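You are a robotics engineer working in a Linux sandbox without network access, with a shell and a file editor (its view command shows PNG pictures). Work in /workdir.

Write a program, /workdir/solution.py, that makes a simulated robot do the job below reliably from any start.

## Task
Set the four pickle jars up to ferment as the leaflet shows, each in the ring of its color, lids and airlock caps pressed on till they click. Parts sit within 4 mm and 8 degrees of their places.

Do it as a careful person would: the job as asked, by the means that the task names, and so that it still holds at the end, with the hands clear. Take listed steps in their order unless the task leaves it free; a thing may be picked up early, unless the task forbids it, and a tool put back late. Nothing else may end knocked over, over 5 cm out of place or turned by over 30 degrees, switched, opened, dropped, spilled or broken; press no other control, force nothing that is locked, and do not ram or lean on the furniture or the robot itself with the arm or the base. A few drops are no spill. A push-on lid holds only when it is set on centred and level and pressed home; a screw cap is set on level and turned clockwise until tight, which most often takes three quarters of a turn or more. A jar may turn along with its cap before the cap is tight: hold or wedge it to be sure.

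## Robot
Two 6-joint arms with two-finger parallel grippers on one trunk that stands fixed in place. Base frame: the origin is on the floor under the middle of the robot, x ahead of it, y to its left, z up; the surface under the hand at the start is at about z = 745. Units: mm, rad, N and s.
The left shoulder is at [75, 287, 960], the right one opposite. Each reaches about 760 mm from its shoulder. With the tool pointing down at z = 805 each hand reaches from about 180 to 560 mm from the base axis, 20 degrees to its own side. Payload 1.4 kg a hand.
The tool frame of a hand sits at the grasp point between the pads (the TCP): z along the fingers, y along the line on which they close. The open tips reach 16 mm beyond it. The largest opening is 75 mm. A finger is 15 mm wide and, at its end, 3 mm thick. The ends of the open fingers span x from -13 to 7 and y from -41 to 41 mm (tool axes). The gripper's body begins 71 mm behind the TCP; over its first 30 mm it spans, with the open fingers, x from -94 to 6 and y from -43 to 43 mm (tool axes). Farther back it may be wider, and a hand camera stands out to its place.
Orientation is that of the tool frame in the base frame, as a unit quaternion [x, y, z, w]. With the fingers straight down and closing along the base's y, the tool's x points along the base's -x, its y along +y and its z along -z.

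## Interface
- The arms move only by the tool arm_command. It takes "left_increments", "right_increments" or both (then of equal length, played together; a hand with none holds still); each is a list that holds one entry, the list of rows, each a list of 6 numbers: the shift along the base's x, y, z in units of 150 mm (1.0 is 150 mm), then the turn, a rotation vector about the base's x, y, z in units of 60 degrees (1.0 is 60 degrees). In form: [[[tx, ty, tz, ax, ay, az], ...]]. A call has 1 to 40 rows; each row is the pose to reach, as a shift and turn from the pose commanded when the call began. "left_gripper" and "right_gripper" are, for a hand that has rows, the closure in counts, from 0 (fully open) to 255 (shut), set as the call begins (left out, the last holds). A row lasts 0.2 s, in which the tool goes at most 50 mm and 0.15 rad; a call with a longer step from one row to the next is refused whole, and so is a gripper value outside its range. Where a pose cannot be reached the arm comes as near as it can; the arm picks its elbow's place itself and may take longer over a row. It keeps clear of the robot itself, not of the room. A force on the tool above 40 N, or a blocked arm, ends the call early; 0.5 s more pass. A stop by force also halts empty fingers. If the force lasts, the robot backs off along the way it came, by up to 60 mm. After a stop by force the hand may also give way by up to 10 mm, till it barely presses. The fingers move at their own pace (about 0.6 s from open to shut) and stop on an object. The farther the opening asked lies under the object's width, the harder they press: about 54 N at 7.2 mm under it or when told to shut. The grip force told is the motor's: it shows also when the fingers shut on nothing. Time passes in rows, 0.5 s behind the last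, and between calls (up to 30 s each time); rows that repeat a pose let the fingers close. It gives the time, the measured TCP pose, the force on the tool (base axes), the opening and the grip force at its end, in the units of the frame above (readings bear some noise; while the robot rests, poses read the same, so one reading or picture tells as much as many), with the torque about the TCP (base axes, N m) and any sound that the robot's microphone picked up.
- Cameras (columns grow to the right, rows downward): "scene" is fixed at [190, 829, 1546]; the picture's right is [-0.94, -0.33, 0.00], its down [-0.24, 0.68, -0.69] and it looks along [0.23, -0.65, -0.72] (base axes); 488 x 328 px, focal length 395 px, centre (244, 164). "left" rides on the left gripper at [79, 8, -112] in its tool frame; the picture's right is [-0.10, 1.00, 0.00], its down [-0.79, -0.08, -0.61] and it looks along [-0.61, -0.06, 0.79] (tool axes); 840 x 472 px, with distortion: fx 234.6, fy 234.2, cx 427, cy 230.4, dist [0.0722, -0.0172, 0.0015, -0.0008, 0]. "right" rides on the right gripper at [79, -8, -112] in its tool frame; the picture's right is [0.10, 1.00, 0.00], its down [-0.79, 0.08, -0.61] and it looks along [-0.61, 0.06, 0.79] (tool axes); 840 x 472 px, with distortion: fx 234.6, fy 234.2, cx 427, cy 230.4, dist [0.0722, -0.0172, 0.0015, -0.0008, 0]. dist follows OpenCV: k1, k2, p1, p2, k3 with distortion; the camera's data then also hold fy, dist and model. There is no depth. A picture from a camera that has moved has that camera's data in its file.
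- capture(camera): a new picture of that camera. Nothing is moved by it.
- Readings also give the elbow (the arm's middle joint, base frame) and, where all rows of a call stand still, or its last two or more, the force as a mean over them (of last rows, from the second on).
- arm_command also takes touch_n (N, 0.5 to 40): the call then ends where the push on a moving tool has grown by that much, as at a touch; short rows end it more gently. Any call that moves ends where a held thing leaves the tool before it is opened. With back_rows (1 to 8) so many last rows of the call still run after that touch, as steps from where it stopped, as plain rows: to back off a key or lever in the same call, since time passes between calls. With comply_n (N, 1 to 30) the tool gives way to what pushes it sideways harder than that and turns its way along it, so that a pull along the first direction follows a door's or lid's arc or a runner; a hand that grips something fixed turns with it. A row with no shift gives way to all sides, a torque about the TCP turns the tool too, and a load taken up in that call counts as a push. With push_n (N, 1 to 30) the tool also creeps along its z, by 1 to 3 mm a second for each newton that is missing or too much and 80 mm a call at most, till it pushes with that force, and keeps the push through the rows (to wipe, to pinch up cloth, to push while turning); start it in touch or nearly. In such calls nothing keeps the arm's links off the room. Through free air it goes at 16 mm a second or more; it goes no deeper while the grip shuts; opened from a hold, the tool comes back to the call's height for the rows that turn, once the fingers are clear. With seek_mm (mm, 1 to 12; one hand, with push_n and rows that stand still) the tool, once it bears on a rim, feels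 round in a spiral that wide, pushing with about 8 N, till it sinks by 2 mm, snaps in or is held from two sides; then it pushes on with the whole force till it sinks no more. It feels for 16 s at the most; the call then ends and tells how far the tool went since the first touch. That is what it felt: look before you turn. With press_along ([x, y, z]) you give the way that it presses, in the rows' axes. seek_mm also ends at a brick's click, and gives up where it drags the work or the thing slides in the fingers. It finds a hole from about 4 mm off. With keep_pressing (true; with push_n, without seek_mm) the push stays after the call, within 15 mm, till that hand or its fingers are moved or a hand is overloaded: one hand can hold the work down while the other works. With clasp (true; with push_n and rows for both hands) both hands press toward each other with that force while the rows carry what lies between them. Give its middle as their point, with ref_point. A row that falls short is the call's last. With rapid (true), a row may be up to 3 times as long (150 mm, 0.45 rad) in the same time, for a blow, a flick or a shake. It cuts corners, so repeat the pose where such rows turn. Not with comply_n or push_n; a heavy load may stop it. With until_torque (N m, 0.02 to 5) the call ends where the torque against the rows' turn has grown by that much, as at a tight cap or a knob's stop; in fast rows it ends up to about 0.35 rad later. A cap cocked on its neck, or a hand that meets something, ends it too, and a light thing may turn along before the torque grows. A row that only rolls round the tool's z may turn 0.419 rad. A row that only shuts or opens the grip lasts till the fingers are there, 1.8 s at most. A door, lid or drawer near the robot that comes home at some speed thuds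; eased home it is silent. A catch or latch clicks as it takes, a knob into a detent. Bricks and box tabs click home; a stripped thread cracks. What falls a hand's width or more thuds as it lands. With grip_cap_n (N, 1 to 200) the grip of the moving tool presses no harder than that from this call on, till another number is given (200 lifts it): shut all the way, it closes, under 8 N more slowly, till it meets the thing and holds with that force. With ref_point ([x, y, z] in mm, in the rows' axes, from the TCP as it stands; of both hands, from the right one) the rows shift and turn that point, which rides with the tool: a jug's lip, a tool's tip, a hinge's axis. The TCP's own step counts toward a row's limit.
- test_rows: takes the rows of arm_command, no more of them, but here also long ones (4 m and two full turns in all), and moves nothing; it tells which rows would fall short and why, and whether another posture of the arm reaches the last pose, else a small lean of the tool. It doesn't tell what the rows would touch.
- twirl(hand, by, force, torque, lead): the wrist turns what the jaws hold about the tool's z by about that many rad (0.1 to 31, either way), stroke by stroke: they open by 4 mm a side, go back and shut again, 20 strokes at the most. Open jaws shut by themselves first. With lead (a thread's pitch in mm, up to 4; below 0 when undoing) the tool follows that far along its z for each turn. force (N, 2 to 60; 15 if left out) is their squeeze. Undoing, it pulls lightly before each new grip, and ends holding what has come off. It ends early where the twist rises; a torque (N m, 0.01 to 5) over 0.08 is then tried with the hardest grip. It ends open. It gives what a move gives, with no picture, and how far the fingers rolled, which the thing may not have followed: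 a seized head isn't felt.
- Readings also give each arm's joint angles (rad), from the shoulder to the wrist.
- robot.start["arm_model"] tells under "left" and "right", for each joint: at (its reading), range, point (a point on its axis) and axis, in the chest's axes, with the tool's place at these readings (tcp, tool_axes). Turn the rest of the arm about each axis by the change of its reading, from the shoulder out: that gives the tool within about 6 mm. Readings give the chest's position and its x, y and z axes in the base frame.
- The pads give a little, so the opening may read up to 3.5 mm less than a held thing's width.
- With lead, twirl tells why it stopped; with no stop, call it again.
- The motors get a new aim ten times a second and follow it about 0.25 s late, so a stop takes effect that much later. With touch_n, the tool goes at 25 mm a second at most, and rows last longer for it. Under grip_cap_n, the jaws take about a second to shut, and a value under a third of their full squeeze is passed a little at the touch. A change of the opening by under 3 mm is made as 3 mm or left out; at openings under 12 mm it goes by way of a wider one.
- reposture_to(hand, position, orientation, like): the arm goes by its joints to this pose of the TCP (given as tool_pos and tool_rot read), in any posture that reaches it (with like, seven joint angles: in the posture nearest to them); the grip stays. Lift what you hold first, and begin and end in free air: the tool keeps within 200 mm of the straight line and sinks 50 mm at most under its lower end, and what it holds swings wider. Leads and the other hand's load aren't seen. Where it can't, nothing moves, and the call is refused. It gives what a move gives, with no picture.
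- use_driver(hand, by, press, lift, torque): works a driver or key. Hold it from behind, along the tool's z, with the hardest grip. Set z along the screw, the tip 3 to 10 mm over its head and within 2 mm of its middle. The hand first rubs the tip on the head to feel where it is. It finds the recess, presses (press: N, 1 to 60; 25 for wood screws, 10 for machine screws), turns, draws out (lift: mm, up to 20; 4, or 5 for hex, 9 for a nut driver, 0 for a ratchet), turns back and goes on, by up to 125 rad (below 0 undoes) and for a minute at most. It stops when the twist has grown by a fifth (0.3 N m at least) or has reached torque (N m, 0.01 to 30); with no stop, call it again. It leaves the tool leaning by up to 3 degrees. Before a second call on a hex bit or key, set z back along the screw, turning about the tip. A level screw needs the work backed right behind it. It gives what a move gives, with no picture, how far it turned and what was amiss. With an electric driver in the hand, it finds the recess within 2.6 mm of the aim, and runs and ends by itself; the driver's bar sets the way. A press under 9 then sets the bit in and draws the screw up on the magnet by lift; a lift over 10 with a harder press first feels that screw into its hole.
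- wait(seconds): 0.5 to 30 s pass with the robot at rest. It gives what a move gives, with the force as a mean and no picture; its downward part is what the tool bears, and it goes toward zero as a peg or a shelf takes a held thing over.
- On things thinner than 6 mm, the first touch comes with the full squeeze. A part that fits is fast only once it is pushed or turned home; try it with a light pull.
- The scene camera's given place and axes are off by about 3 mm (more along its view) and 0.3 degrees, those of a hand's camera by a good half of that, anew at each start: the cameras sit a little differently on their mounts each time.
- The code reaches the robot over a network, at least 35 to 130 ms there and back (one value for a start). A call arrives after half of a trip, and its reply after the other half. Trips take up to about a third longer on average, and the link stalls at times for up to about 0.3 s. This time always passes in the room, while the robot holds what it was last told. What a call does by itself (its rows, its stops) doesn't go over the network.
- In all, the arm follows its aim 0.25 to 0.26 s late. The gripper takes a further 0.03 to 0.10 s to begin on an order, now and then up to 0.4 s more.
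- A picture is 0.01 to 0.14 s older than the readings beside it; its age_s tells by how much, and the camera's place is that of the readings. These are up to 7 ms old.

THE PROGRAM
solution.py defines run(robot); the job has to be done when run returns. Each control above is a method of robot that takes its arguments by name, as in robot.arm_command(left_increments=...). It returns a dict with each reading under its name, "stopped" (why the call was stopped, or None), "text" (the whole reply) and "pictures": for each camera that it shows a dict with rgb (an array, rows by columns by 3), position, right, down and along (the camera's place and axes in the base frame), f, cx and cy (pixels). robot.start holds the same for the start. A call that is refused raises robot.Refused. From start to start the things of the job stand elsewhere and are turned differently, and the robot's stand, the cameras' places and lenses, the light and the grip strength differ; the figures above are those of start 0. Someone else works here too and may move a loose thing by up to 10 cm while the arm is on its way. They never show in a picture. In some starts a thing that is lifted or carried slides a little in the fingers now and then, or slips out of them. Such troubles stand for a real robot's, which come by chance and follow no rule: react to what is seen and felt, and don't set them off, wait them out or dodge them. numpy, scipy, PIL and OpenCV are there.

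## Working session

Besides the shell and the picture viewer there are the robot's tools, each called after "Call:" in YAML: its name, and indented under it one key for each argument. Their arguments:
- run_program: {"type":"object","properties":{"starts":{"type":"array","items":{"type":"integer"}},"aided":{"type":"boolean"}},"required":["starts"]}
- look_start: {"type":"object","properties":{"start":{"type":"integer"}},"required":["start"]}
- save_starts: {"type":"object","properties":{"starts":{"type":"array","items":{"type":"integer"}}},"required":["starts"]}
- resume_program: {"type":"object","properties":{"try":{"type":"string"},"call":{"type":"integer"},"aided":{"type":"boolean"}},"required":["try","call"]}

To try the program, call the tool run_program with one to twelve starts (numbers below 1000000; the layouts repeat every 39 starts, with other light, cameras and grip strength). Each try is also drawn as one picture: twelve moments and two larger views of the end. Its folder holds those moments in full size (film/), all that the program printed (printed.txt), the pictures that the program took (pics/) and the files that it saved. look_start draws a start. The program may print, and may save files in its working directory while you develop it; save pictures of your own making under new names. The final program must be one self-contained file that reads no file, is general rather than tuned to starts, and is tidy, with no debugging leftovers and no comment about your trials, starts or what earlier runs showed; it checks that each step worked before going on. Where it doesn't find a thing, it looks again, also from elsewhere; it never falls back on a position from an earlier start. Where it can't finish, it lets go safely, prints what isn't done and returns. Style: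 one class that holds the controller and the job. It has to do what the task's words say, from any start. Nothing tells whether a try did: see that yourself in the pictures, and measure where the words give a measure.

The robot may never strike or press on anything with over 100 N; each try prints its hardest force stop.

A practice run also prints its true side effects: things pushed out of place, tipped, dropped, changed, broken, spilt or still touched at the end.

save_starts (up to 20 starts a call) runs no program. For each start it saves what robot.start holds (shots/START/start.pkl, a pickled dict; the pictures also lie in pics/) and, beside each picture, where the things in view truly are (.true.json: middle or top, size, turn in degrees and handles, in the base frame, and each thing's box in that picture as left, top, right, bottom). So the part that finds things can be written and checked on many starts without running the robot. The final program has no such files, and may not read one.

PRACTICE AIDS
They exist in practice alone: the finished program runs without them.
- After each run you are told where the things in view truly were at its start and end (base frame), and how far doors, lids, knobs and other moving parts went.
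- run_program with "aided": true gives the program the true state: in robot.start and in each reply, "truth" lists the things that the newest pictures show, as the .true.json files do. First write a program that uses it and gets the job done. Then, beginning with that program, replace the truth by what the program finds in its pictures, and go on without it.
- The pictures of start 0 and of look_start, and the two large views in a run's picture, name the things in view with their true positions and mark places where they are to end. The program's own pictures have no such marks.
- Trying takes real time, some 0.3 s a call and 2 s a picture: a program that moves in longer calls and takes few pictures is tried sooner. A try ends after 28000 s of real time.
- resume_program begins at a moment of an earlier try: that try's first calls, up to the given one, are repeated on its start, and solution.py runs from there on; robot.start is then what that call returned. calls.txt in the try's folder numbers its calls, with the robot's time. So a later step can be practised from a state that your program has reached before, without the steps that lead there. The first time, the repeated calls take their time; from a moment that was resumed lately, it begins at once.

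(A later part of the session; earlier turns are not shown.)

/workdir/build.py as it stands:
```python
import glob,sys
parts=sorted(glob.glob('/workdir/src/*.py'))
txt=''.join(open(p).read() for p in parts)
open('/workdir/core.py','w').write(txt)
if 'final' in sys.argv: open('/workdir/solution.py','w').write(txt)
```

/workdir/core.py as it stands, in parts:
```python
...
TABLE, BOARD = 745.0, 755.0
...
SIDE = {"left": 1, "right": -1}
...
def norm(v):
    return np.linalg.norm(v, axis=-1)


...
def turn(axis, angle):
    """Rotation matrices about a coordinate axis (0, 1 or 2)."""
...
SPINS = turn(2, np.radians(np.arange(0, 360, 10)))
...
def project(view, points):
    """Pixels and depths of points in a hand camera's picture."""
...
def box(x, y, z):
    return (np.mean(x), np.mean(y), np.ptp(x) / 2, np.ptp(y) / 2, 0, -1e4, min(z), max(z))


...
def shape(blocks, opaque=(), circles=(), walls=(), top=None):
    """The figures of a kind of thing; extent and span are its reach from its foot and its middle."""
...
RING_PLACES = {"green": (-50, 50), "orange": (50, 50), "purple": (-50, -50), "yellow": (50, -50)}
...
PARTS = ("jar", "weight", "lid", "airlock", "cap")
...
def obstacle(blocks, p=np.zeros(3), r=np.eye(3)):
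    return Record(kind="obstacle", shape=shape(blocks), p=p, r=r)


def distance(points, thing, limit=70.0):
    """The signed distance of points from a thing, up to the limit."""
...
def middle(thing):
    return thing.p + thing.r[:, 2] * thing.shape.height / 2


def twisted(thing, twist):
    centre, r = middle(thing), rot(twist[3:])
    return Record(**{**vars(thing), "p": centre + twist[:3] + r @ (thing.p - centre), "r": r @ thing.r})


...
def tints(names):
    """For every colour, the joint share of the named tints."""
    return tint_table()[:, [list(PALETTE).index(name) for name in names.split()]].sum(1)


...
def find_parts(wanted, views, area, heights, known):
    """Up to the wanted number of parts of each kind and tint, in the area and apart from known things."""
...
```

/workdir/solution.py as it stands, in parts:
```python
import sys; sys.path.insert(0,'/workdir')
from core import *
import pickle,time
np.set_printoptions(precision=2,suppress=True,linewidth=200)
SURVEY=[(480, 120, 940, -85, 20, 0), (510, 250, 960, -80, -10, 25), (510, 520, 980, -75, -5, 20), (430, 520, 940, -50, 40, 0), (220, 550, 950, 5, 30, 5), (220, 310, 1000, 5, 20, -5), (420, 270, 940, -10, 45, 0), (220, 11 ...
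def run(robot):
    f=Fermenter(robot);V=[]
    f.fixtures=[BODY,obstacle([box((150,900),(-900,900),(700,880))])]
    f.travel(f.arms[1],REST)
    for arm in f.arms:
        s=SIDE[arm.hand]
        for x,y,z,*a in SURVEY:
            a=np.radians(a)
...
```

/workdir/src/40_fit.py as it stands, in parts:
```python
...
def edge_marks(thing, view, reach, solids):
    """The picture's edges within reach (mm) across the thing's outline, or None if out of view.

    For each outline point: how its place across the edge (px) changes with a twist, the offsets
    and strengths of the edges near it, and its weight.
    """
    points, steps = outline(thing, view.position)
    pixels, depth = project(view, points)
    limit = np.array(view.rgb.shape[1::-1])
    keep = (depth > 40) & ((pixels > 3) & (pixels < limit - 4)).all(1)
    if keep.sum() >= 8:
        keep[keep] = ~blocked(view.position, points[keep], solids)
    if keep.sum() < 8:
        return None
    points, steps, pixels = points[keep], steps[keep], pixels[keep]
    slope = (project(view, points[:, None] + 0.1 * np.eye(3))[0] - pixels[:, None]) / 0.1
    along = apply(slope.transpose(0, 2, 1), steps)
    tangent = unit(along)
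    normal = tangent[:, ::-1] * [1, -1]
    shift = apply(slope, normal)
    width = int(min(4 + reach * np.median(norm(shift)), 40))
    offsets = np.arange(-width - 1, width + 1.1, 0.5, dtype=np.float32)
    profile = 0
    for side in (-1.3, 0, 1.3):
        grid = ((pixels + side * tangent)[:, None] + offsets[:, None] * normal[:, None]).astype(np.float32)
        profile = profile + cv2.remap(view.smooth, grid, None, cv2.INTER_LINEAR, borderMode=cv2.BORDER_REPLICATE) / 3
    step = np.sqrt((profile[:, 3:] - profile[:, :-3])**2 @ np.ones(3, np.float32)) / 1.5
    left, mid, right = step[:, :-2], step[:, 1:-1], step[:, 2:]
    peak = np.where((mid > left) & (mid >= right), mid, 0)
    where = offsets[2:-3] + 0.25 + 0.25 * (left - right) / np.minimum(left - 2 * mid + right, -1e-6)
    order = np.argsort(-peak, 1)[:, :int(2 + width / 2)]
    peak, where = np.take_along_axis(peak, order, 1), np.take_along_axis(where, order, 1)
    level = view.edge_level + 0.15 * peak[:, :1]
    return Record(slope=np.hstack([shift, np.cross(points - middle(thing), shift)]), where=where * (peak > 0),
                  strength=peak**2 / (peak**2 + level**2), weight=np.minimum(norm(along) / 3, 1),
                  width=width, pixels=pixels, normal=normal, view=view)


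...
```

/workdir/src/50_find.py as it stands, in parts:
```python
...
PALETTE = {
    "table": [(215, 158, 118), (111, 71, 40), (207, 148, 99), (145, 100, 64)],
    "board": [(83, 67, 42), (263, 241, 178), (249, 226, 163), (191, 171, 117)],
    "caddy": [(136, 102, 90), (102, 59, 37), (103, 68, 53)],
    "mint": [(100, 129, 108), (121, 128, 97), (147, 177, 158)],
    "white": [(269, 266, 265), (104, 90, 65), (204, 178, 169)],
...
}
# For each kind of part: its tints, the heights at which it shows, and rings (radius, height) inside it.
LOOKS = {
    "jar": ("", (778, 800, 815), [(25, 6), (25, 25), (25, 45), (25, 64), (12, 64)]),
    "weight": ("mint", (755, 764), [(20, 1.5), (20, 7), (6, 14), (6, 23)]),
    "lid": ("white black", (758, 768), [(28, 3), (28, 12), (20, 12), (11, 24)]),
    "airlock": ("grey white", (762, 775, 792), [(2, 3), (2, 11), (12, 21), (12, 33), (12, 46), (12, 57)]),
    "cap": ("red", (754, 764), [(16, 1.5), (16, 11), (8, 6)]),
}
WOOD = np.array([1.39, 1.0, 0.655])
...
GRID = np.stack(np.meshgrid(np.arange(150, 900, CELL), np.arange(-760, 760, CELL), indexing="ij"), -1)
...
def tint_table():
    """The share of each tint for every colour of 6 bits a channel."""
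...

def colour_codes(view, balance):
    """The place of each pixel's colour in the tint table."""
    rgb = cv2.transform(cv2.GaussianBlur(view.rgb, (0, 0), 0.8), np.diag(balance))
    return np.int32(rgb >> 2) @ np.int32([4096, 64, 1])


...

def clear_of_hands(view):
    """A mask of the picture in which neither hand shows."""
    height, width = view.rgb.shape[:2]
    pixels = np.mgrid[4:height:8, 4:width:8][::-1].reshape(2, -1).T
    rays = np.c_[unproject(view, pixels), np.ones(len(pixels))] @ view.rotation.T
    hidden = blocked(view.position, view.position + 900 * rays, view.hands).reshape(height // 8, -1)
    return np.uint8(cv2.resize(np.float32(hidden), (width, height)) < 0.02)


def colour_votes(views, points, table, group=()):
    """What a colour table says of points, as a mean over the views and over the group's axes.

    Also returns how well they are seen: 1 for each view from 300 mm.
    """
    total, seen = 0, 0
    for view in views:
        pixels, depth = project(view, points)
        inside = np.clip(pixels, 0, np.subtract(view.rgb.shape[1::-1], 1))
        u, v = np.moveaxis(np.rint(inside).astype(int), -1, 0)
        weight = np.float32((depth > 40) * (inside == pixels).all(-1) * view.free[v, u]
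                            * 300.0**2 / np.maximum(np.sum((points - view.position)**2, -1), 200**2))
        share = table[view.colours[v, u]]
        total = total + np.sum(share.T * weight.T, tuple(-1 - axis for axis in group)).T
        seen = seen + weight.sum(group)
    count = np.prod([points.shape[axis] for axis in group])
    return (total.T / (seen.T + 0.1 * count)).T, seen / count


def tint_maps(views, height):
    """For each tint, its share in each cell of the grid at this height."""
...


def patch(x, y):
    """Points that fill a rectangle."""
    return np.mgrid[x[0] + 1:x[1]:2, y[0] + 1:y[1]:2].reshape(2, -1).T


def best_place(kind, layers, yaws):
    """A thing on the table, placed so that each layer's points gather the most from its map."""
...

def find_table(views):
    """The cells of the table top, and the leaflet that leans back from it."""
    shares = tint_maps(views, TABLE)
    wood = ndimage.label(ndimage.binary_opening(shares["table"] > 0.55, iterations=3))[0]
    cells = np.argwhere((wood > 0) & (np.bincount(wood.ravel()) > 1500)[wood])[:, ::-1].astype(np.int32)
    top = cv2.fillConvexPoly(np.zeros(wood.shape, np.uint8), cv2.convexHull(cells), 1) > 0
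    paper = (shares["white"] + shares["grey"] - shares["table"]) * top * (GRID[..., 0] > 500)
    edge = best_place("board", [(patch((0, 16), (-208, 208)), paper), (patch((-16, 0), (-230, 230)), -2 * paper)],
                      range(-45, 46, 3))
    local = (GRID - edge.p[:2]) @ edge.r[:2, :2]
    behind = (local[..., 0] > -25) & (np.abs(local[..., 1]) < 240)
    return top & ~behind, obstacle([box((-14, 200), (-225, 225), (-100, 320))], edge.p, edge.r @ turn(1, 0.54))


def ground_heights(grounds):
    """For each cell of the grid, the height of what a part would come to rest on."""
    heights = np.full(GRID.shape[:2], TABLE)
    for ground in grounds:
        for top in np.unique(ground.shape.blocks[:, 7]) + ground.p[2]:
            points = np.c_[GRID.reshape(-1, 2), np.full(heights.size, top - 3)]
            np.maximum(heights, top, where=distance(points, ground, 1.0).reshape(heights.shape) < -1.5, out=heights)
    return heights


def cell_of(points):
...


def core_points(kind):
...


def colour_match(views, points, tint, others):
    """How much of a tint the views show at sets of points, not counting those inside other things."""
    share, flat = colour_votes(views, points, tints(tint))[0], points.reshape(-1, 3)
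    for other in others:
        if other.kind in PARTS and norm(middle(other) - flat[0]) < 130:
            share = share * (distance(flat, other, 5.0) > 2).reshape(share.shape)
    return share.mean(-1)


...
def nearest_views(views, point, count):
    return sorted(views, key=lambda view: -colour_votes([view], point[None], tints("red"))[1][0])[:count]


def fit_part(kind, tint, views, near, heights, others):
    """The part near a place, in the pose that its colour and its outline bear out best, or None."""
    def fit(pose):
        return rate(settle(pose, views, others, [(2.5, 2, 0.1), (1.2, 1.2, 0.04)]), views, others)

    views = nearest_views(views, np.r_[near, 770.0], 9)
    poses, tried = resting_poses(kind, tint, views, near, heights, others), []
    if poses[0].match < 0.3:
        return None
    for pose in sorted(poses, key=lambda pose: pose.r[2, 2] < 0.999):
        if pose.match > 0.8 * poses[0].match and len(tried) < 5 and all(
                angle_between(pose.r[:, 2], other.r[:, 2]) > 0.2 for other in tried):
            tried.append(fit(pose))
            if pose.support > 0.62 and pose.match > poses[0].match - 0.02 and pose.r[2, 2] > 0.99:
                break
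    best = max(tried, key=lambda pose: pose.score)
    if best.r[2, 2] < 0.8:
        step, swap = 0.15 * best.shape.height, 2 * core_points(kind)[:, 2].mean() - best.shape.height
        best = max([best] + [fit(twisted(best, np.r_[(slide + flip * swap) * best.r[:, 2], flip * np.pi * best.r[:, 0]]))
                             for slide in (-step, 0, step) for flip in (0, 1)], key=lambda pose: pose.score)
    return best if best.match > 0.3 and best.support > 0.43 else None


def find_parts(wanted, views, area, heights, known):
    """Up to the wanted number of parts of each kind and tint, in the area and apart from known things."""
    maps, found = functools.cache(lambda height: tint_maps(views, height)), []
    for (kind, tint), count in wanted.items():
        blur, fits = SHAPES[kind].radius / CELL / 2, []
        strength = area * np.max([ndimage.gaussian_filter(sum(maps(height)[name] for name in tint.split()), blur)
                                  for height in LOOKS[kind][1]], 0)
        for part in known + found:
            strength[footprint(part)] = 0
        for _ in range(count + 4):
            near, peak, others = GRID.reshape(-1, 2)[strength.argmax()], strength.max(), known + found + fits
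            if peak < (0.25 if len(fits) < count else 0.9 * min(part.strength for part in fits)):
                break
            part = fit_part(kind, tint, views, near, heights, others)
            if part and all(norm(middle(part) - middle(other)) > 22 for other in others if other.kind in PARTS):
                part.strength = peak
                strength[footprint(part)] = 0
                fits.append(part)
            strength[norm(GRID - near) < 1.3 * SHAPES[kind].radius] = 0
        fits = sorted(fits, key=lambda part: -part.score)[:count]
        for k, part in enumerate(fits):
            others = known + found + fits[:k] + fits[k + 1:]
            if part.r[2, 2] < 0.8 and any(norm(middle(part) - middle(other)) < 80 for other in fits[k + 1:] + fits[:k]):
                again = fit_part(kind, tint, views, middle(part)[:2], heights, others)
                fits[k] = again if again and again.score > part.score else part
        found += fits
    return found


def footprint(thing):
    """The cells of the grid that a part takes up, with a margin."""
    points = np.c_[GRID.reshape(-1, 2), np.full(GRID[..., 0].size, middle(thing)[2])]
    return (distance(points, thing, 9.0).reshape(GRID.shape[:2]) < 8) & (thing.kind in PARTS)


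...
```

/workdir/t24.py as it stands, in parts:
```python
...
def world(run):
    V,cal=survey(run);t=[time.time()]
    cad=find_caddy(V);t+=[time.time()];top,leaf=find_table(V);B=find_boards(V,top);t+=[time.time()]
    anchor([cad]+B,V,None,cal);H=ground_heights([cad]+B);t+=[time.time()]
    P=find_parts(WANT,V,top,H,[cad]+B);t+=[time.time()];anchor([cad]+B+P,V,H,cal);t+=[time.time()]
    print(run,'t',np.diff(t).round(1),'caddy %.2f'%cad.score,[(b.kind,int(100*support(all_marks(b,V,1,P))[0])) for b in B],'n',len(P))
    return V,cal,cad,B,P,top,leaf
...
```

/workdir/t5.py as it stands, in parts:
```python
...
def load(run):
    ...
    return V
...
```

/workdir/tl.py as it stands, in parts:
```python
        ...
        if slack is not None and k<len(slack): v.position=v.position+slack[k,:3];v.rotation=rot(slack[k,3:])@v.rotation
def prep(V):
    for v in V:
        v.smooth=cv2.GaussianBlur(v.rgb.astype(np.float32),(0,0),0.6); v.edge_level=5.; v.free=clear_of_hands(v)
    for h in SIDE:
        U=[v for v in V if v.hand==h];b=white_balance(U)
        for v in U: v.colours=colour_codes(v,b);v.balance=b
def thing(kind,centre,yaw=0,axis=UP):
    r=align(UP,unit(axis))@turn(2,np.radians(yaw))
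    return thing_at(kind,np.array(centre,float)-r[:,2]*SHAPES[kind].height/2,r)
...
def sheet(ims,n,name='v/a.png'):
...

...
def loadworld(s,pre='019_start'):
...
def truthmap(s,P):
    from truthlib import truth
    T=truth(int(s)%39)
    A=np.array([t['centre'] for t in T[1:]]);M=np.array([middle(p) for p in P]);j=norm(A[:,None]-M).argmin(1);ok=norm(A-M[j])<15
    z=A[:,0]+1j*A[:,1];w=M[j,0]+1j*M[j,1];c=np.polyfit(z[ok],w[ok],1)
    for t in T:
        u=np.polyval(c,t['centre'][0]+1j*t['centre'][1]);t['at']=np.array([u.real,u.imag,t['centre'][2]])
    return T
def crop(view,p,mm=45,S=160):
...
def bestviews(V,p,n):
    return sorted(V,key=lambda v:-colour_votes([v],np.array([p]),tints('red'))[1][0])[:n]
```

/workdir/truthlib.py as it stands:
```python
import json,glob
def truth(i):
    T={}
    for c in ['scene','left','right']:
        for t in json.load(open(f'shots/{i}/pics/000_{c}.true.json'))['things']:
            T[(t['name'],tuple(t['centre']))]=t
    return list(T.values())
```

```bash
cd /workdir && python3 - <<'E'
p='src/50_find.py';s=open(p).read()
a=s.index('def find_table');b=s.index('def ground_heights')
s=s[:a]+'''def find_table(wood):
    """The cells of the table top, from the share of its tint in each."""
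    pieces = ndimage.label(ndimage.binary_opening(wood > 0.55, iterations=3))[0]
    cells = np.argwhere((pieces > 0) & (np.bincount(pieces.ravel()) > 1500)[pieces])[:, ::-1].astype(np.int32)
    return cv2.fillConvexPoly(np.zeros(wood.shape, np.uint8), cv2.convexHull(cells), 1) > 0


def find_leaflet(wood, bare):
    """The leaflet that leans back from the bare table, and the cells that it covers."""
    paper = (1 - 2 * wood) * bare * (GRID[..., 0] > 500)
    edge = best_place("board", [(patch((0, 60), (-208, 208)), paper), (patch((-30, 0), (-230, 230)), -paper)],
                      range(-45, 46, 3))
    local = (GRID - edge.p[:2]) @ edge.r[:2, :2]
    return (obstacle([box((-8, 200), (-225, 225), (-100, 320))], edge.p, edge.r @ turn(1, 0.54)),
            (local[..., 0] > -20) & (np.abs(local[..., 1]) < 235 + 0.15 * local[..., 0]))


'''+s[b:]
s=s.replace('''        strength = area * np.max([ndimage.gaussian_filter(sum(maps(height)[name] for name in tint.split()), blur)
                                  for height in LOOKS[kind][1]], 0)
''','''        shares = [sum(maps(height)[name] for name in tint.split()) for height in LOOKS[kind][1]]
        strength = area * np.max([ndimage.gaussian_filter(share, blur) - 0.7 * ndimage.gaussian_filter(share, 5 * blur)
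                                  for share in shares], 0)
''')
s=s.replace("(0.25 if len(fits) < count","(0.15 if len(fits) < count")
open(p,'w').write(s)
p='t24.py';s=open(p).read()
s=s.replace("top,leaf=find_table(V);","wood=tint_maps(V,TABLE)['table'];top=find_table(wood);").replace("H=ground_heights([cad]+B);","H=ground_heights([cad]+B);leaf,cov=find_leaflet(wood,top&(H==TABLE));top&=~cov;")
open(p,'w').write(s)
E
python3 build.py; export OMP_NUM_THREADS=1; (python3 t24.py 4 22 37 7 14 > o1.txt 2>&1 & python3 t24.py 23 33 16 27 32 > o2.txt 2>&1; wait); cat o1.txt o2.txt;  python3 -c "
import cv2,numpy as np
I=[cv2.resize(cv2.imread(f'v/m{s}.png'),None,fx=.8,fy=.8,interpolation=cv2.INTER_AREA) for s in (14,22,23,33,37,7)]
cv2.imwrite('v/a.png',np.vstack([np.hstack(I[i:i+2]) for i in (0,2,4)]))"
```

```text
019_start4 t [1.9 4.  0.9 7.9 2.9] caddy 3.71 [('board', 87), ('rack', 81)] n 20
   air:0.5,0,91/90
   l79/81 l76/82 l73/78 l71/79 c94/85 c96/84 c98/82 c94/82 w89/67 w89/65 w83/66 w78/63 j56/61 j48/62 j47/54 j78/64 a75/58 a72/57 a80/54 a71/55
019_start22 t [1.9 4.4 1.1 9.9 2.8] caddy 2.99 [('rack', 81), ('board', 85)] n 20
   air:0.7,-1,89/90 air:0.1,-1,89/90
   l74/81 l74/80 l65/82 l63/79 c95/86 c97/83 c96/83 c95/83 w84/75 w78/72 w74/73 w73/69 j58/54 j56/61 j39/56 j75/63 a82/58 a81/58 a67/62 a67/59
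019_start37 t [1.9 4.2 1.  9.7 3. ] caddy 3.68 [('board', 89), ('rack', 82)] n 20
   air:0.1,-0,91/90
   l74/82 l76/80 l76/79 l69/81 c97/85 c97/83 c98/77 c85/77 w89/75 w87/73 w83/72 w80/73 j46/60 j55/66 j48/57 j76/61 a77/63 a75/59 a82/56 a75/57
019_start7 t [ 2.   4.6  1.  11.1  3.1] caddy 3.57 [('rack', 77), ('board', 84)] n 20
   air:0.1,0,62/63 air:0.7,-0,89/90
   l68/76 l71/73 l64/74 l65/71 c92/82 c95/79 c89/80 c88/78 w76/69 w65/69 w73/63 w65/66 j41/57 j59/57 j45/55 j79/57 a79/54 a58/59 a88/48 a58/53
019_start14 t [ 1.9  4.1  1.  15.2  3.2] caddy 3.73 [('rack', 80), ('board', 86)] n 20
   air:0.7,-2,88/90 air:0.1,-0,90/90
   l79/78 l78/76 l73/75 l63/73 c96/84 c95/81 c98/77 c91/74 w88/69 w83/67 w83/65 w72/62 j64/49 j50/60 j56/50 j51/64 a88/56 a73/60 a72/58 a89/52
019_start23 t [ 1.9  4.2  0.9 12.3  3.1] caddy 3.25 [('board', 86), ('rack', 77)] n 20
   jar:0.4,-2,16/20 jar:0.2,-2,91/90
   l74/77 l76/76 l70/70 l63/66 c94/81 c95/78 c87/81 c97/70 w84/71 w84/70 w84/69 w83/68 j73/51 j38/58 j64/53 j64/62 a74/57 a75/55 a64/53 a68/52
019_start33 t [ 1.9  4.3  1.1 16.3  3. ] caddy 3.40 [('rack', 77), ('board', 77)] n 19
   air:0.3,-1,71/73 jar:86.9,-34,23/17
   l76/75 l75/74 l71/75 l60/69 c95/81 c92/82 c91/82 c87/77 w92/63 w90/63 w81/63 w82/61 j38/55 j38/58 j54/58 a80/56 a86/53 a76/53 a79/50
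019_start16 t [ 1.8  3.9  1.  12.9  3.2] caddy 3.64 [('rack', 82), ('board', 87)] n 20
   air:0.4,-1,89/90 air:0.2,-1,89/90
   l80/79 l79/78 l77/79 l72/75 c98/84 c94/82 c92/81 c85/80 w83/71 w78/70 w71/68 w72/66 j51/63 j43/67 j34/64 j64/66 a88/58 a66/64 a89/54 a71/57
019_start27 t [ 1.9  4.7  1.1 10.6  3.1] caddy 3.55 [('rack', 78), ('board', 84)] n 20
   air:1.0,-1,90/90
   l72/74 l72/74 l63/74 l64/69 c96/80 c94/78 c94/77 c97/72 w76/69 w65/70 w80/61 w80/61 j49/56 j62/58 j55/50 j77/63 a69/56 a70/53 a85/49 a64/51
019_start32 t [ 1.8  4.5  1.1 11.2  3.1] caddy 3.16 [('rack', 82), ('board', 86)] n 20
   air:0.4,-0,89/90 jar:1.1,-0,64/65
   l80/82 l78/80 l76/81 l75/80 c98/81 c98/81 c94/80 c93/75 w88/73 w83/72 w89/67 w77/70 j49/57 j58/60 j45/57 j73/59 a77/61 a73/61 a83/57 a71/61
```

View /workdir/v/a.png

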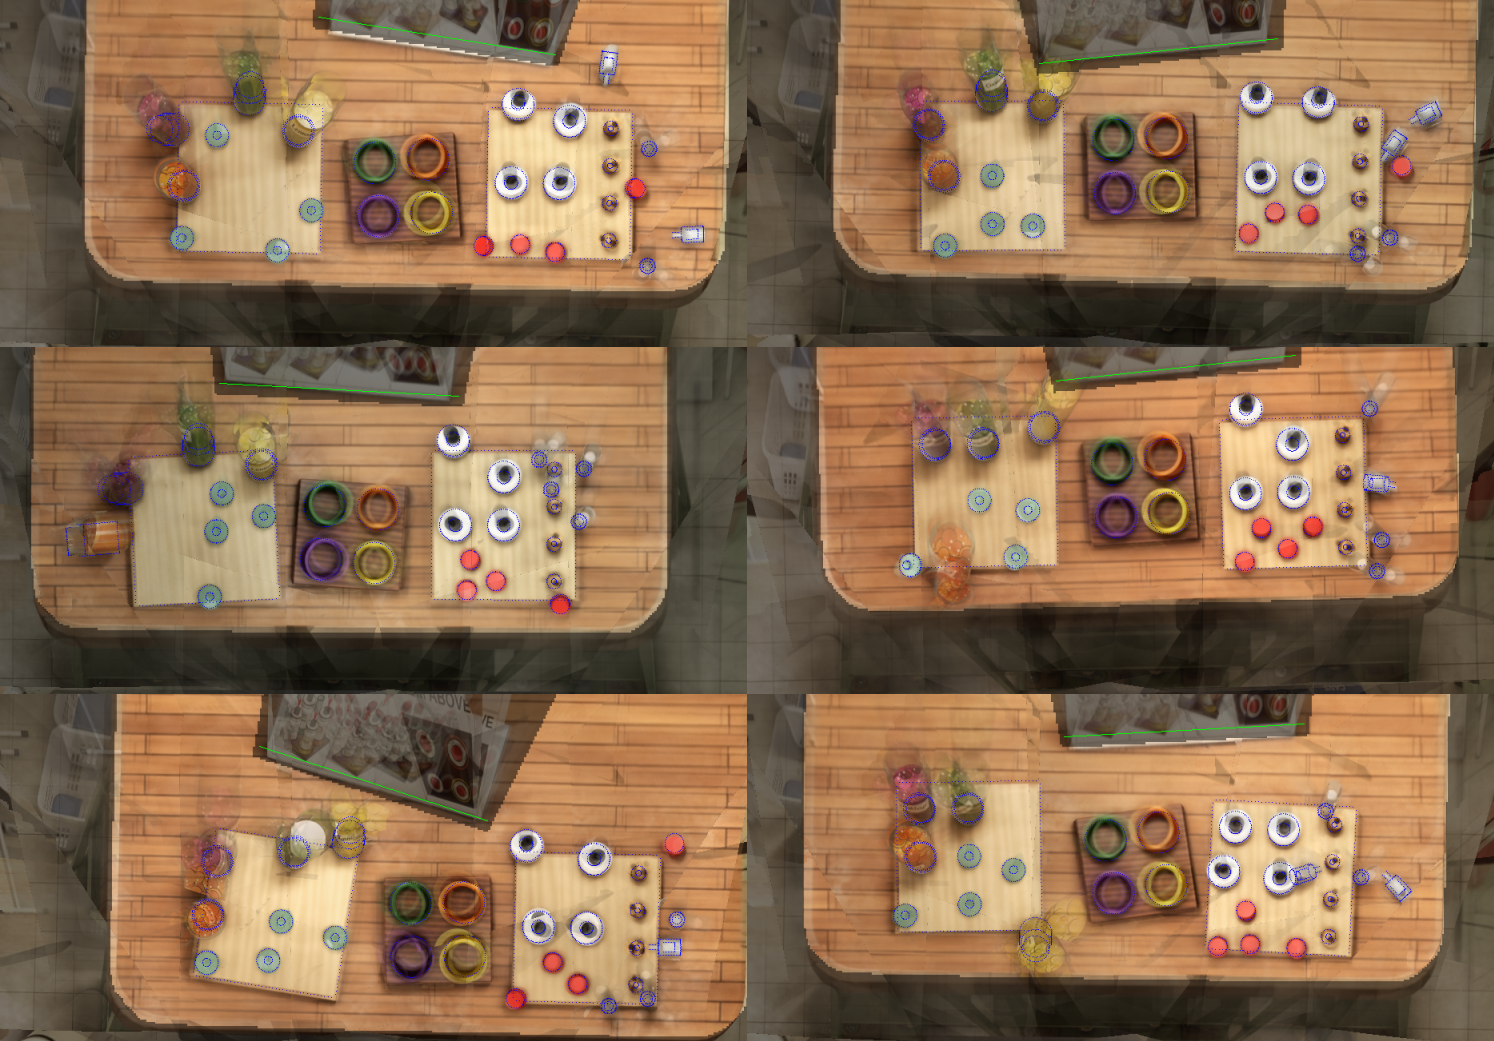

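```bash
cd /workdir && cat > t26.py <<'E'
from tl import *
import core
s=sys.argv[1];kind,tint=sys.argv[2],sys.argv[3]
V,cal,cad,B,P,top,leaf=loadworld(s);T=truthmap(s,P);H=ground_heights([cad]+B)
fp=core.fit_part;se=core.rate
def ev(t,*a):
    e=se(t,*a);print('     try',middle(t),t.r[:,2],'match %.2f sup %.2f'%(t.match,t.support));return e
def f(kind,tint,views,near,*a):
    print('near',near);r=fp(kind,tint,views,near,*a);print('  ->',r and middle(r));return r
core.fit_part=f;core.rate=ev
for t in T:
    if t['name'].split()[-1]==kind:print(t['name'],t['at'],t['tilt'])
find_parts({(kind,tint):1 if kind=='jar' else 4},V,top,H,[cad]+B+[p for p in P if (p.kind,p.tint)!=(kind,tint)])
E
python3 t26.py 33 jar orange | head -40
```

```text
cucumber pickle jar [558.78   9.98 804.  ] 0
carrot pickle jar [433.39  38.77 800.  ] 17
cabbage pickle jar [558.16  54.85 804.  ] 0
lemon pickle jar [573.66 -46.49 804.  ] 0
near [ 622. -108.]
     try [625.85 -79.56 790.4 ] [-0.43  0.9   0.07] match 0.46 sup 0.31
     try [618.84 -97.14 787.01] [-0.8  -0.59 -0.07] match 0.46 sup 0.33
     try [617.05 -96.53 789.4 ] [-0.61 -0.78 -0.1 ] match 0.44 sup 0.32
     try [641.56 -91.77 789.52] [ 0.93 -0.36 -0.01] match 0.43 sup 0.30
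     try [602.3  -92.48 789.01] [-0.77  0.64  0.02] match 0.38 sup 0.32
     try [628.95 -89.35 788.53] [-0.8  -0.6   0.02] match 0.35 sup 0.30
     try [644.96 -77.88 789.03] [0.77 0.63 0.1 ] match 0.42 sup 0.32
     try [619.37 -96.37 784.2 ] [-0.83 -0.54 -0.16] match 0.47 sup 0.34
     try [630.16 -90.16 783.55] [0.75 0.66 0.03] match 0.36 sup 0.34
     try [ 605.49 -106.17  784.62] [-0.84 -0.55 -0.01] match 0.39 sup 0.31
     try [621.5  -97.87 784.37] [0.8  0.59 0.1 ] match 0.29 sup 0.35
  -> None
near [658. -84.]
     try [646.09 -68.3  791.4 ] [ 0.53  0.84 -0.07] match 0.35 sup 0.31
     try [ 628.52 -108.33  789.42] [-0.22 -0.97 -0.13] match 0.43 sup 0.33
     try [644.73 -82.65 790.01] [ 0.81  0.59 -0.  ] match 0.37 sup 0.30
     try [629.91 -71.28 789.54] [-0.55  0.81 -0.18] match 0.38 sup 0.29
     try [651.58 -89.98 790.14] [0.94 0.33 0.01] match 0.36 sup 0.30
     try [630.1  -94.98 793.08] [-0.25 -0.94 -0.25] match 0.32 sup 0.35
     try [636.8  -76.95 793.84] [0.3  0.95 0.11] match 0.35 sup 0.31
     try [ 627.24 -108.53  789.66] [-0.24 -0.96 -0.15] match 0.43 sup 0.34
     try [630.97 -96.23 792.94] [0.25 0.96 0.13] match 0.31 sup 0.34
     try [ 624.2  -121.34  784.97] [-0.15 -0.99  0.02] match 0.38 sup 0.35
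     try [ 628.15 -105.74  790.82] [0.19 0.98 0.09] match 0.30 sup 0.33
  -> None
near [606. -72.]
     try [609.66 -90.33 789.  ] [-0.99 -0.08 -0.15] match 0.44 sup 0.34
     try [618.84 -96.51 786.49] [-0.81 -0.59 -0.06] match 0.46 sup 0.33
     try [622.72 -69.98 787.29] [ 0.09  0.99 -0.06] match 0.44 sup 0.33
     try [625.57 -89.7  791.04] [-0.5  -0.87 -0.03] match 0.36 sup 0.33
     try [613.26 -73.18 789.12] [-0.92  0.38 -0.11] match 0.36 sup 0.32
     try [623.25 -88.05 787.3 ] [-0.98  0.07 -0.19] match 0.43 sup 0.32
     try [641.7  -88.32 795.37] [0.97 0.07 0.24] match 0.39 sup 0.32
     try [609.08 -90.68 789.29] [-0.99 -0.07 -0.16] match 0.43 sup 0.35
     try [625.07 -89.92 790.79] [0.99 0.06 0.14] match 0.30 sup 0.32/workdir/tl.py:67: RankWarning: Polyfit may be poorly conditioned
  z=A[:,0]+1j*A[:,1];w=M[j,0]+1j*M[j,1];c=np.polyfit(z[ok],w[ok],1)
```

```bash
cd /workdir && sed -i 's/ok=norm(A-M\[j\])<15/ok=norm(A-M[j])<30/' tl.py && cat > t31.py <<'E'
from tl import *
for s in (4,7,14,16,22,23,27,32,33,37):
    cal,cad,B,P,top,leaf,_=pickle.load(open(f'runs/019_start{s}/world.pkl','rb'));T=truthmap(s,P)
    z=np.array([t['centre'][0]+1j*t['centre'][1] for t in T]);w=np.array([t['at'][0]+1j*t['at'][1] for t in T]);c=np.polyfit(z,w,1)
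    print(s,'scale %.4f yaw %.1f mrad shift at origin'%(abs(c[0]),1e3*np.angle(c[0])),np.round(c[1],1))
    for h,e in cal.errors.items(): print('    ',(e.reshape(4,6)*np.array([[1e3]*6,[1e3]*6,[1,1,1,1e3,1e3,1e3],[1,1,1,1e3,1e3,1e3]]))[[0,2,3]].ravel().round(1))
E
python3 t31.py
```

```text
4 scale 1.0024 yaw -17.8 mrad shift at origin (-5-1.3j)
     [ 21.2   2.    1.3 -10.6   3.8   7.9  -0.9  -1.1  -2.8   2.4  -0.3   0.1  -0.2  -1.5  -1.6   0.6 -14.4  -0.1]
     [ -6.4   0.    2.   39.9  38.6 -44.3  -1.9   1.7   0.2  -3.3  -2.3  -0.1   0.3   1.6  -4.6   2.   -9.   -0. ]
7 scale 1.0023 yaw -16.0 mrad shift at origin (-5.2+3j)
     [ 20.    2.1  -2.8  -4.5  11.  -24.9   1.5   1.4  -3.8  -2.3  -2.1  -0.1  -0.6   0.3  -1.3  -2.2  -8.   -0.1]
     [-33.3  -0.9   3.1  38.4 -38.9  72.6  -1.   -0.1  -0.1   1.6  -3.    0.    0.6  -0.2  -3.2  -0.8  -8.8  -0.1]
14 scale 1.0019 yaw -18.7 mrad shift at origin (-8.7+1.9j)
     [19.5 -3.3  2.1  6.6  2.3 -5.5  1.3  2.1 -1.5 -1.7 -2.5 -0.1 -0.3  0.3 -0.1 -1.  -3.5 -0.1]
     [ -6.1   0.1  -1.   55.9  28.1  55.9   2.4   0.8  -3.5  -1.6  -1.6  -0.    0.3  -0.3  -7.6   0.4 -14.6  -0. ]
16 scale 1.0017 yaw -21.7 mrad shift at origin (0.3+0.5j)
     [ 11.8  -2.    5.  -41.2 -34.1  22.5   0.6  -0.2  -3.    0.9   0.5   0.   -0.3   2.3   0.    1.4 -10.8  -0. ]
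     [-29.9   3.4  -0.8  30.2 -19.8  36.4  -0.1  -1.4  -1.5  -0.   -3.    0.1   0.4  -2.2  -4.2  -1.8 -13.1  -0.1]
22 scale 1.0023 yaw -26.3 mrad shift at origin (2.8+1j)
     [ 23.9  17.7   0.4 -51.7   3.3  55.2  -1.3   1.4   0.2  -2.6  -0.   -0.1  -0.5  -0.3  -1.5  -2.1 -28.5  -0.1]
     [-33.4  12.   -3.3  22.7 -25.2 -33.   -2.6  -1.    0.1  -2.1  -3.4   0.1   0.3   0.2  -4.6  -3.5 -20.6  -0.1]
23 scale 1.0014 yaw -5.2 mrad shift at origin (-3.5-1.1j)
     [ -3.4  15.3   5.5  -6.7 -31.2   0.3   0.4   1.9  -5.3   2.9   0.7  -0.1  -0.2   1.2  -0.1  -0.5 -25.    0. ]
     [ -2.2   5.8   6.   10.3  13.4 -11.9   1.8  -1.   -2.8  -0.4  -2.1   0.1  -0.   -1.1  -2.4   0.5 -17.5  -0. ]
27 scale 1.0019 yaw 1.6 mrad shift at origin (-2.9+0.9j)
     [ -1.3  11.2   1.   -0.5   0.4  21.9  -0.5  -0.2  -1.    5.   -1.    0.   -0.3   1.5   0.3   3.5 -21.5   0. ]
     [ -7.1   1.    6.3  -4.6 -32.8   1.7  -0.4   1.7   0.3  -0.9   0.7  -0.1   0.   -1.5  -0.8   0.1 -12.7  -0. ]
32 scale 1.0017 yaw -17.8 mrad shift at origin (-2-1.8j)
     [ 12.9   7.8   0.2 -17.7 -21.1   4.4   1.4  -0.4  -4.2  -1.4  -1.6   0.1  -0.2  -0.5  -0.1   0.4 -19.   -0. ]
     [-16.    4.4   9.2  12.6   8.2 -51.5   2.    0.3  -0.6  -2.5   0.8  -0.    0.2   0.5  -4.4   2.1 -20.8  -0. ]
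33 scale 1.0020 yaw 27.6 mrad shift at origin (-3.3+0j)
     [-22.2  17.3   5.3  33.1  21.8  29.2   0.2   1.3  -0.3  -0.6   0.6  -0.1   0.1   0.3  -1.6  -2.9 -26.6   0.1]
     [ 25.4  11.4 -10.7 -11.1  -9.9  16.2  -0.8   1.3   0.3   2.4  -0.6  -0.1  -0.2  -0.2  -4.7  -0.7 -18.9   0.1]
37 scale 1.0020 yaw -22.6 mrad shift at origin (-0.6+0.5j)
     [ 25.5   3.6  -2.1 -27.1  13.   26.3  -1.1   0.8  -0.8   1.5  -4.5  -0.   -0.3   0.2  -2.1  -1.8 -14.7  -0.1]
     [-21.    4.6   6.1  19.2   7.5 -26.5   0.8   1.5  -1.6  -1.1  -0.5  -0.1   0.5  -0.2  -4.9  -1.7 -20.   -0.1]
```

```bash
cd /workdir && python3 - <<'E'
p='src/50_find.py';s=open(p).read()
s=s.replace('''        for part in known + found:
            strength[footprint(part)] = 0
''','''        for thing in known + found:
            if thing.kind in PARTS:
                strength[footprint(thing)] = 0
            elif thing.kind == "caddy" and kind == "jar":
                strength[norm(GRID - (thing.p + thing.r[:, :2] @ RING_PLACES[tint])[:2]) < 70] *= 0.4
''')
s=s.replace('''def footprint(thing):''','''def footprint(part):''').replace('''middle(thing)[2])]
    return (distance(points, thing, 9.0).reshape(GRID.shape[:2]) < 8) & (thing.kind in PARTS)''','''middle(part)[2])]
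    return distance(points, part, 9.0).reshape(GRID.shape[:2]) < 8''')
s=s.replace("    if poses[0].match < 0.3:","    if poses[0].match < 0.22:").replace("best.match > 0.3 and","best.match > 0.22 and")
s=s.replace("    if best.r[2, 2] < 0.8:\n        step","    if best.r[2, 2] < 0.8 and best.support > 0.37:\n        step")
open(p,'w').write(s)
E
python3 build.py;python3 t24.py 33
```

```text
019_start33 t [2.1 5.  1.1 9.9 3.2] caddy 3.40 [('rack', 77), ('board', 77)] n 19
   air:0.3,-1,71/73 jar:86.9,-34,23/17
   l76/75 l75/74 l71/75 l60/69 c95/81 c92/82 c91/82 c87/77 w92/63 w90/63 w81/63 w82/61 j38/55 j38/58 j54/58 a80/56 a86/53 a76/53 a79/50
```

```bash
cd /workdir && python3 t26.py 33 jar orange | grep -v "sup 0.[23]" | head -30; cat > t32.py <<'E'
from tl import *
V,cal,cad,B,P,top,leaf=loadworld(33);T=truthmap(33,P)
t=[t for t in T if 'carrot' in t['name']][0];vs=bestviews(V,t['at'],9)
ims=[crop(v,t['at'],70) for v in vs]
for v in vs:
    u=Record(**vars(v));u.rgb=np.uint8(255*np.dstack([tints('table')[v.colours],tints('orange')[v.colours],tints('board yellow')[v.colours]]));ims.append(crop(u,t['at'],70))
sheet(ims,9)
E
python3 t32.py
```

```text
cucumber pickle jar [669.31 256.17 804.  ] 0
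carrot pickle jar [417.12 313.36 800.  ] 17
cabbage pickle jar [667.82 346.35 804.  ] 0
lemon pickle jar [699.51 142.73 804.  ] 0
near [422. 308.]
     try [421.22 313.89 800.88] [-0.13  0.02  0.99] match 0.31 sup 0.41
     try [417.44 313.57 800.06] [-0.27 -0.02  0.96] match 0.35 sup 0.56
  -> [417.44 313.57 800.06]
```

View /workdir/v/a.png

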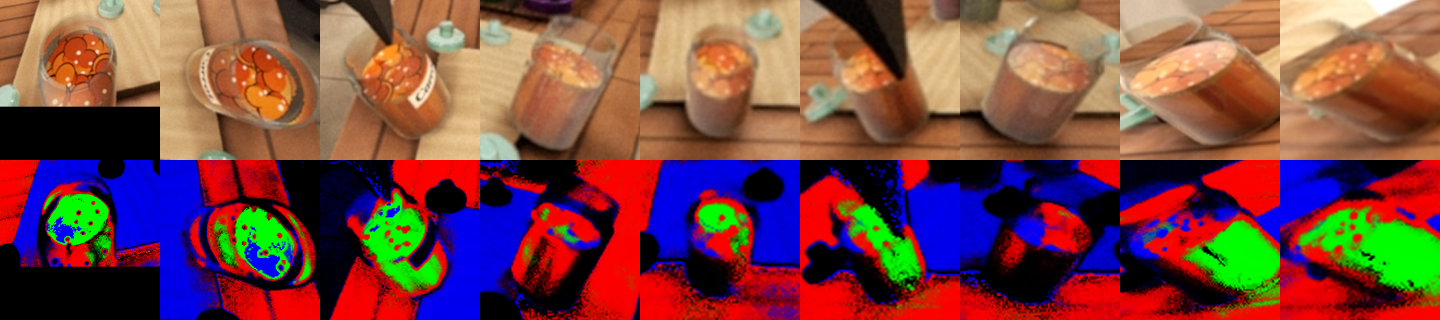

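```bash
cd /workdir && python3 - <<'E'
p='src/50_find.py';s=open(p).read()
a=s.index("    best = max(tried, key=lambda pose: pose.score)");b=s.index("    return best if best.match")
s=s[:a]+'''    best = max(tried, key=lambda pose: pose.score)
    if 0.37 < best.support < 0.62:
        if best.r[2, 2] < 0.8:
            step, swap = 0.15 * best.shape.height, 2 * core_points(kind)[:, 2].mean() - best.shape.height
            twists = [np.r_[(slide + flip * swap) * best.r[:, 2], flip * np.pi * best.r[:, 0]]
                      for slide in (-step, 0, step) for flip in (0, 1)]
        else:
            twists = [np.r_[0, 0, 0, 0.2 * spin[:, 0]] for spin in SPINS[::9]]
        best = max([best] + [fit(twisted(best, twist)) for twist in twists], key=lambda pose: pose.score)
'''+s[b:]
open(p,'w').write(s)
E
python3 build.py;(python3 t24.py 4 22 37 7 14 > o1.txt 2>&1 & python3 t24.py 33 23 16 27 32 > o2.txt 2>&1; wait); cat o1.txt o2.txt | grep -v "^   l"
```

```text
019_start4 t [ 2.3  7.5  5.2 16.4  5.8] caddy 3.71 [('board', 87), ('rack', 81)] n 20
   air:0.5,0,91/90
019_start22 t [ 2.2  6.   3.4 20.2  7.4] caddy 2.99 [('rack', 81), ('board', 85)] n 20
   air:0.7,-0,89/90 air:0.1,-1,89/90
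019_start37 t [ 2.4  7.6  1.4 16.9  4.5] caddy 3.68 [('board', 89), ('rack', 82)] n 20
   air:0.1,-0,92/90
019_start7 t [ 2.4  7.7  3.7 25.   7.4] caddy 3.57 [('rack', 77), ('board', 84)] n 20
   air:0.1,0,62/63 air:0.7,-0,89/90
019_start14 t [ 2.5  6.4  2.  19.3  5. ] caddy 3.73 [('rack', 80), ('board', 86)] n 20
   air:0.7,-2,88/90 air:0.2,-0,90/90
019_start33 t [ 2.1  7.6  5.1 21.5  4.6] caddy 3.40 [('rack', 77), ('board', 84)] n 20
   air:0.3,-1,71/73
019_start23 t [ 2.9  7.8  1.6 30.6  4.6] caddy 3.25 [('board', 86), ('rack', 77)] n 20
   jar:0.2,-2,91/90
019_start16 t [ 2.8  8.1  2.3 15.1  6.9] caddy 3.64 [('rack', 82), ('board', 87)] n 20
   air:0.4,-1,89/90 air:0.2,-1,89/90
019_start27 t [ 2.3  8.4  2.8 22.4  6.3] caddy 3.55 [('rack', 78), ('board', 84)] n 20
   air:0.9,-1,90/90
019_start32 t [ 2.5  8.5  2.4 17.5  3.2] caddy 3.16 [('rack', 82), ('board', 86)] n 20
   air:0.4,-0,89/90 jar:1.1,-0,64/65
```

```bash
cd /workdir && head -12 runs/019_start4/calls.txt | cut -c1-150; python3 - <<'E'
# lean views
p='src/40_fit.py';s=open(p).read()
s=s.replace("limit = np.array(view.rgb.shape[1::-1])\n    keep = (depth > 40) & ((pixels > 3) & (pixels < limit - 4)).all(1)","keep = (depth > 40) & ((pixels > 3) & (pixels < view.size - 4)).all(1)")
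s=s.replace("profile = 0\n","profile = np.float32(0)\n").replace("borderMode=cv2.BORDER_REPLICATE) / 3","borderMode=cv2.BORDER_REPLICATE)")
s=s.replace("np.ones(3, np.float32)) / 1.5","np.ones(3, np.float32)) / 4.5").replace("level = view.edge_level + 0.15","level = 5 + 0.15")
open(p,'w').write(s)
p='src/50_find.py';s=open(p).read()
a=s.index('def colour_codes');b=s.index('def clear_of_hands')
s=s[:a]+'''def colour_code(rgb):
    """The place of colours in the tint table."""
    return np.int32(rgb) // 4 @ np.int32([4096, 64, 1])


def smoothed(rgb, balance):
    return cv2.transform(cv2.GaussianBlur(rgb, (0, 0), 0.6), np.diag(balance))


def sample(view, points):
    """The colours at which points appear in a view, and whether they are in it and clear of the hands."""
    pixels, depth = project(view, points)
    inside = np.clip(pixels, 0, view.size - 1)
    u, v = np.moveaxis(np.rint(inside).astype(int), -1, 0)
    return view.smooth[v, u], (depth > 40) & (inside == pixels).all(-1) & (view.free[v, u] > 0)


def white_balance(views):
    """The gains that give the table its own colour in these views of one camera."""
    balance, points = np.ones(3), np.insert(patch((300, 750), (-550, 550))[::23], 2, TABLE, 1)
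    colours = np.vstack([colours[shown] for colours, shown in (sample(view, points) for view in views)])
    for _ in range(3):
        wood = colours[tints("table")[colour_code(np.minimum(colours * balance, 255))] > 0.5] + 1.0
        balance = WOOD / np.median(wood / wood[:, 1:2], 0)
    return balance


'''+s[b:]
s=s.replace("height, width = view.rgb.shape[:2]","width, height = view.size")
a=s.index('def colour_votes');b=s.index('def patch')
s=s[:a]+'''def colour_votes(views, points, table):
    """What a colour table says of points, as a mean over the views in which the nearer count more."""
    total, seen = 0, 0.1
    for view in views:
        colours, shown = sample(view, points)
        weight = np.float32(shown * 300.0**2 / np.maximum(np.sum((points - view.position)**2, -1), 200**2))
        total, seen = total + table[colour_code(colours)].T * weight.T, seen + weight.T
    return (total / seen).T


def tint_maps(views, heights):
    """For each tint, its share in each cell of the grid at these heights."""
    shares = colour_votes(views, np.dstack([GRID, np.broadcast_to(heights, GRID.shape[:2])]), tint_table())
    return dict(zip(PALETTE, np.moveaxis(shares, -1, 0)))


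'''+s[b:]
s=s.replace("colour_votes(views, points, tints(tint))[0], points","colour_votes(views, points, tints(tint)), points")
s=s.replace('''-colour_votes([view], point[None], tints("red"))[1][0])[:count]''','''norm(view.position - point) + 1000 * ~sample(view, point)[1])[:count]''')
s=s.replace('''"jar": ("", (778, 800, 815)''','''"jar": ("", (28, 50, 62)''').replace("(755, 764)","(5, 14)").replace("(758, 768)","(8, 18)").replace("(762, 775, 792)","(14, 26, 42)").replace("(754, 764)","(5, 12)")
s=s.replace("the heights at which it shows,","the heights above ground at which it shows,")
s=s.replace('''    maps, found = functools.cache(lambda height: tint_maps(views, height)), []
''','''    terrain, found = ndimage.grey_closing(ndimage.grey_opening(heights, 7), 7), []
''').replace('''        shares = [sum(maps(height)[name] for name in tint.split()) for height in LOOKS[kind][1]]
''','''        shares = [colour_votes(views, np.dstack([GRID, terrain + height]), tints(tint)) for height in LOOKS[kind][1]]
''')
s=s.replace("np.r_[near, 770.0], 9)","np.r_[near, heights[cell_of(near)] + 20], 9)")
open(p,'w').write(s)
p='tl.py';s=open(p).read()
a=s.index('def prep');b=s.index('def thing')
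s=s[:a]+'''def prep(V):
    for v in V: v.size=np.array(v.rgb.shape[1::-1]);v.smooth=smoothed(v.rgb,np.ones(3));v.free=clear_of_hands(v)
    for h in SIDE:
        U=[v for v in V if v.hand==h];b=white_balance(U)
        for v in U: v.smooth=smoothed(v.rgb,b);v.balance=b
'''+s[b:]
s=s.replace("return sorted(V,key=lambda v:-colour_votes([v],np.array([p]),tints('red'))[1][0])[:n]","return nearest_views(V,np.array(p),n)")
open(p,'w').write(s)
E
python3 build.py;(python3 t24.py 4 22 37 7 14 > o1.txt 2>&1 & python3 t24.py 33 23 16 27 32 > o2.txt 2>&1; wait); cat o1.txt o2.txt
```

```text
1 3.3 s arm_command
2 7.6 s arm_command
3 7.7 s capture
4 10.2 s arm_command
5 10.4 s capture
6 13.3 s arm_command
7 13.5 s capture
8 16.4 s arm_command
9 16.6 s capture
10 19.9 s arm_command
11 20.1 s capture
12 22.9 s arm_command
019_start4 t [ 1.8  6.4  1.2 17.5  4.9] caddy 3.70 [('board', 87), ('rack', 81)] n 20
   air:0.6,0,91/90
   l79/80 l77/81 l75/78 l73/79 c95/85 c96/83 c95/82 c98/81 w89/67 w91/66 w83/66 w78/62 j56/61 j48/62 j50/54 j78/64 a75/58 a71/58 a82/54 a72/57
019_start22 t [ 2.3  6.7  2.  21.2  7. ] caddy 2.99 [('rack', 81), ('board', 85)] n 20
   air:0.7,-0,89/90 air:0.1,-1,89/90
   l76/81 l76/80 l63/80 l65/78 c94/85 c96/83 c95/83 c97/82 w84/75 w78/73 w74/73 w74/69 j59/55 j55/61 j38/56 j78/65 a83/58 a81/58 a67/62 a69/60
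019_start37 t [ 2.2  6.7  1.4 20.7  6.5] caddy 3.68 [('board', 89), ('rack', 82)] n 20
   air:0.1,-0,92/90
   l76/82 l77/80 l78/79 l70/81 c96/85 c96/83 c98/77 c86/78 w90/74 w87/73 w85/72 w81/73 j46/60 j55/66 j49/57 j74/61 a77/64 a76/59 a75/58 a83/55
019_start7 t [ 2.   7.6  1.7 33.1  7.6] caddy 3.57 [('rack', 77), ('board', 84)] n 20
   air:0.2,0,62/63 air:0.7,-0,89/90
   l69/75 l72/73 l64/74 l66/71 c96/79 c91/81 c89/79 c88/79 w77/69 w67/70 w73/64 w66/66 j41/57 j60/58 j46/55 j81/57 a79/55 a58/59 a88/48 a58/53
019_start14 t [ 2.2  8.1  3.4 20.5  2.7] caddy 3.72 [('rack', 80), ('board', 86)] n 20
   air:0.7,-2,88/90 air:0.1,-0,91/90
   l80/77 l80/77 l74/75 l65/73 c95/85 c97/81 c98/78 c92/74 w88/70 w83/67 w83/65 w73/62 j63/49 j49/57 j57/51 j50/64 a88/56 a73/60 a72/58 a89/52
019_start33 t [ 1.8  6.4  1.4 21.6  3.7] caddy 3.40 [('rack', 77), ('board', 84)] n 20
   air:0.2,-1,71/73
   l78/75 l76/74 l72/74 l62/70 c95/81 c92/82 c91/82 c87/77 w92/63 w91/62 w81/63 w83/61 j38/55 j33/57 j39/57 j55/59 a79/57 a86/54 a77/53 a79/51
019_start23 t [ 2.8  7.7  1.7 24.6  5.7] caddy 3.23 [('board', 86), ('rack', 77)] n 20
   jar:0.2,-2,91/90
   l78/76 l75/77 l71/71 l65/66 c94/82 c95/78 c87/80 c97/70 w84/71 w83/71 w85/70 w83/68 j72/53 j39/58 j65/55 j64/62 a74/58 a75/55 a65/54 a69/52
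019_start16 t [ 2.6  7.5  1.7 18.2  3.7] caddy 3.62 [('rack', 82), ('board', 87)] n 20
   air:0.4,-1,89/90 air:0.2,-1,89/90
   l81/80 l81/78 l78/78 l73/75 c96/84 c93/81 c90/80 c83/80 w83/71 w78/69 w72/68 w73/66 j51/63 j43/67 j33/64 j64/66 a88/58 a67/64 a90/54 a70/58
019_start27 t [ 2.9  7.4  1.9 22.6  7.3] caddy 3.55 [('rack', 78), ('board', 84)] n 20
   air:1.0,-1,90/90
   l74/75 l72/74 l65/73 l66/68 c96/79 c93/78 c93/76 c97/72 w76/68 w67/69 w81/62 w80/60 j49/57 j63/58 j56/50 j77/64 a70/56 a71/54 a85/49 a65/52
019_start32 t [ 1.8  5.9  1.1 24.9  4.5] caddy 3.15 [('rack', 82), ('board', 86)] n 20
   air:0.4,-0,89/90 jar:1.1,-0,64/65
   l82/82 l80/81 l78/81 l76/80 c98/82 c98/80 c94/80 c93/75 w88/73 w83/72 w89/68 w78/71 j49/58 j58/61 j45/57 j73/59 a77/62 a74/62 a83/57 a69/61
```

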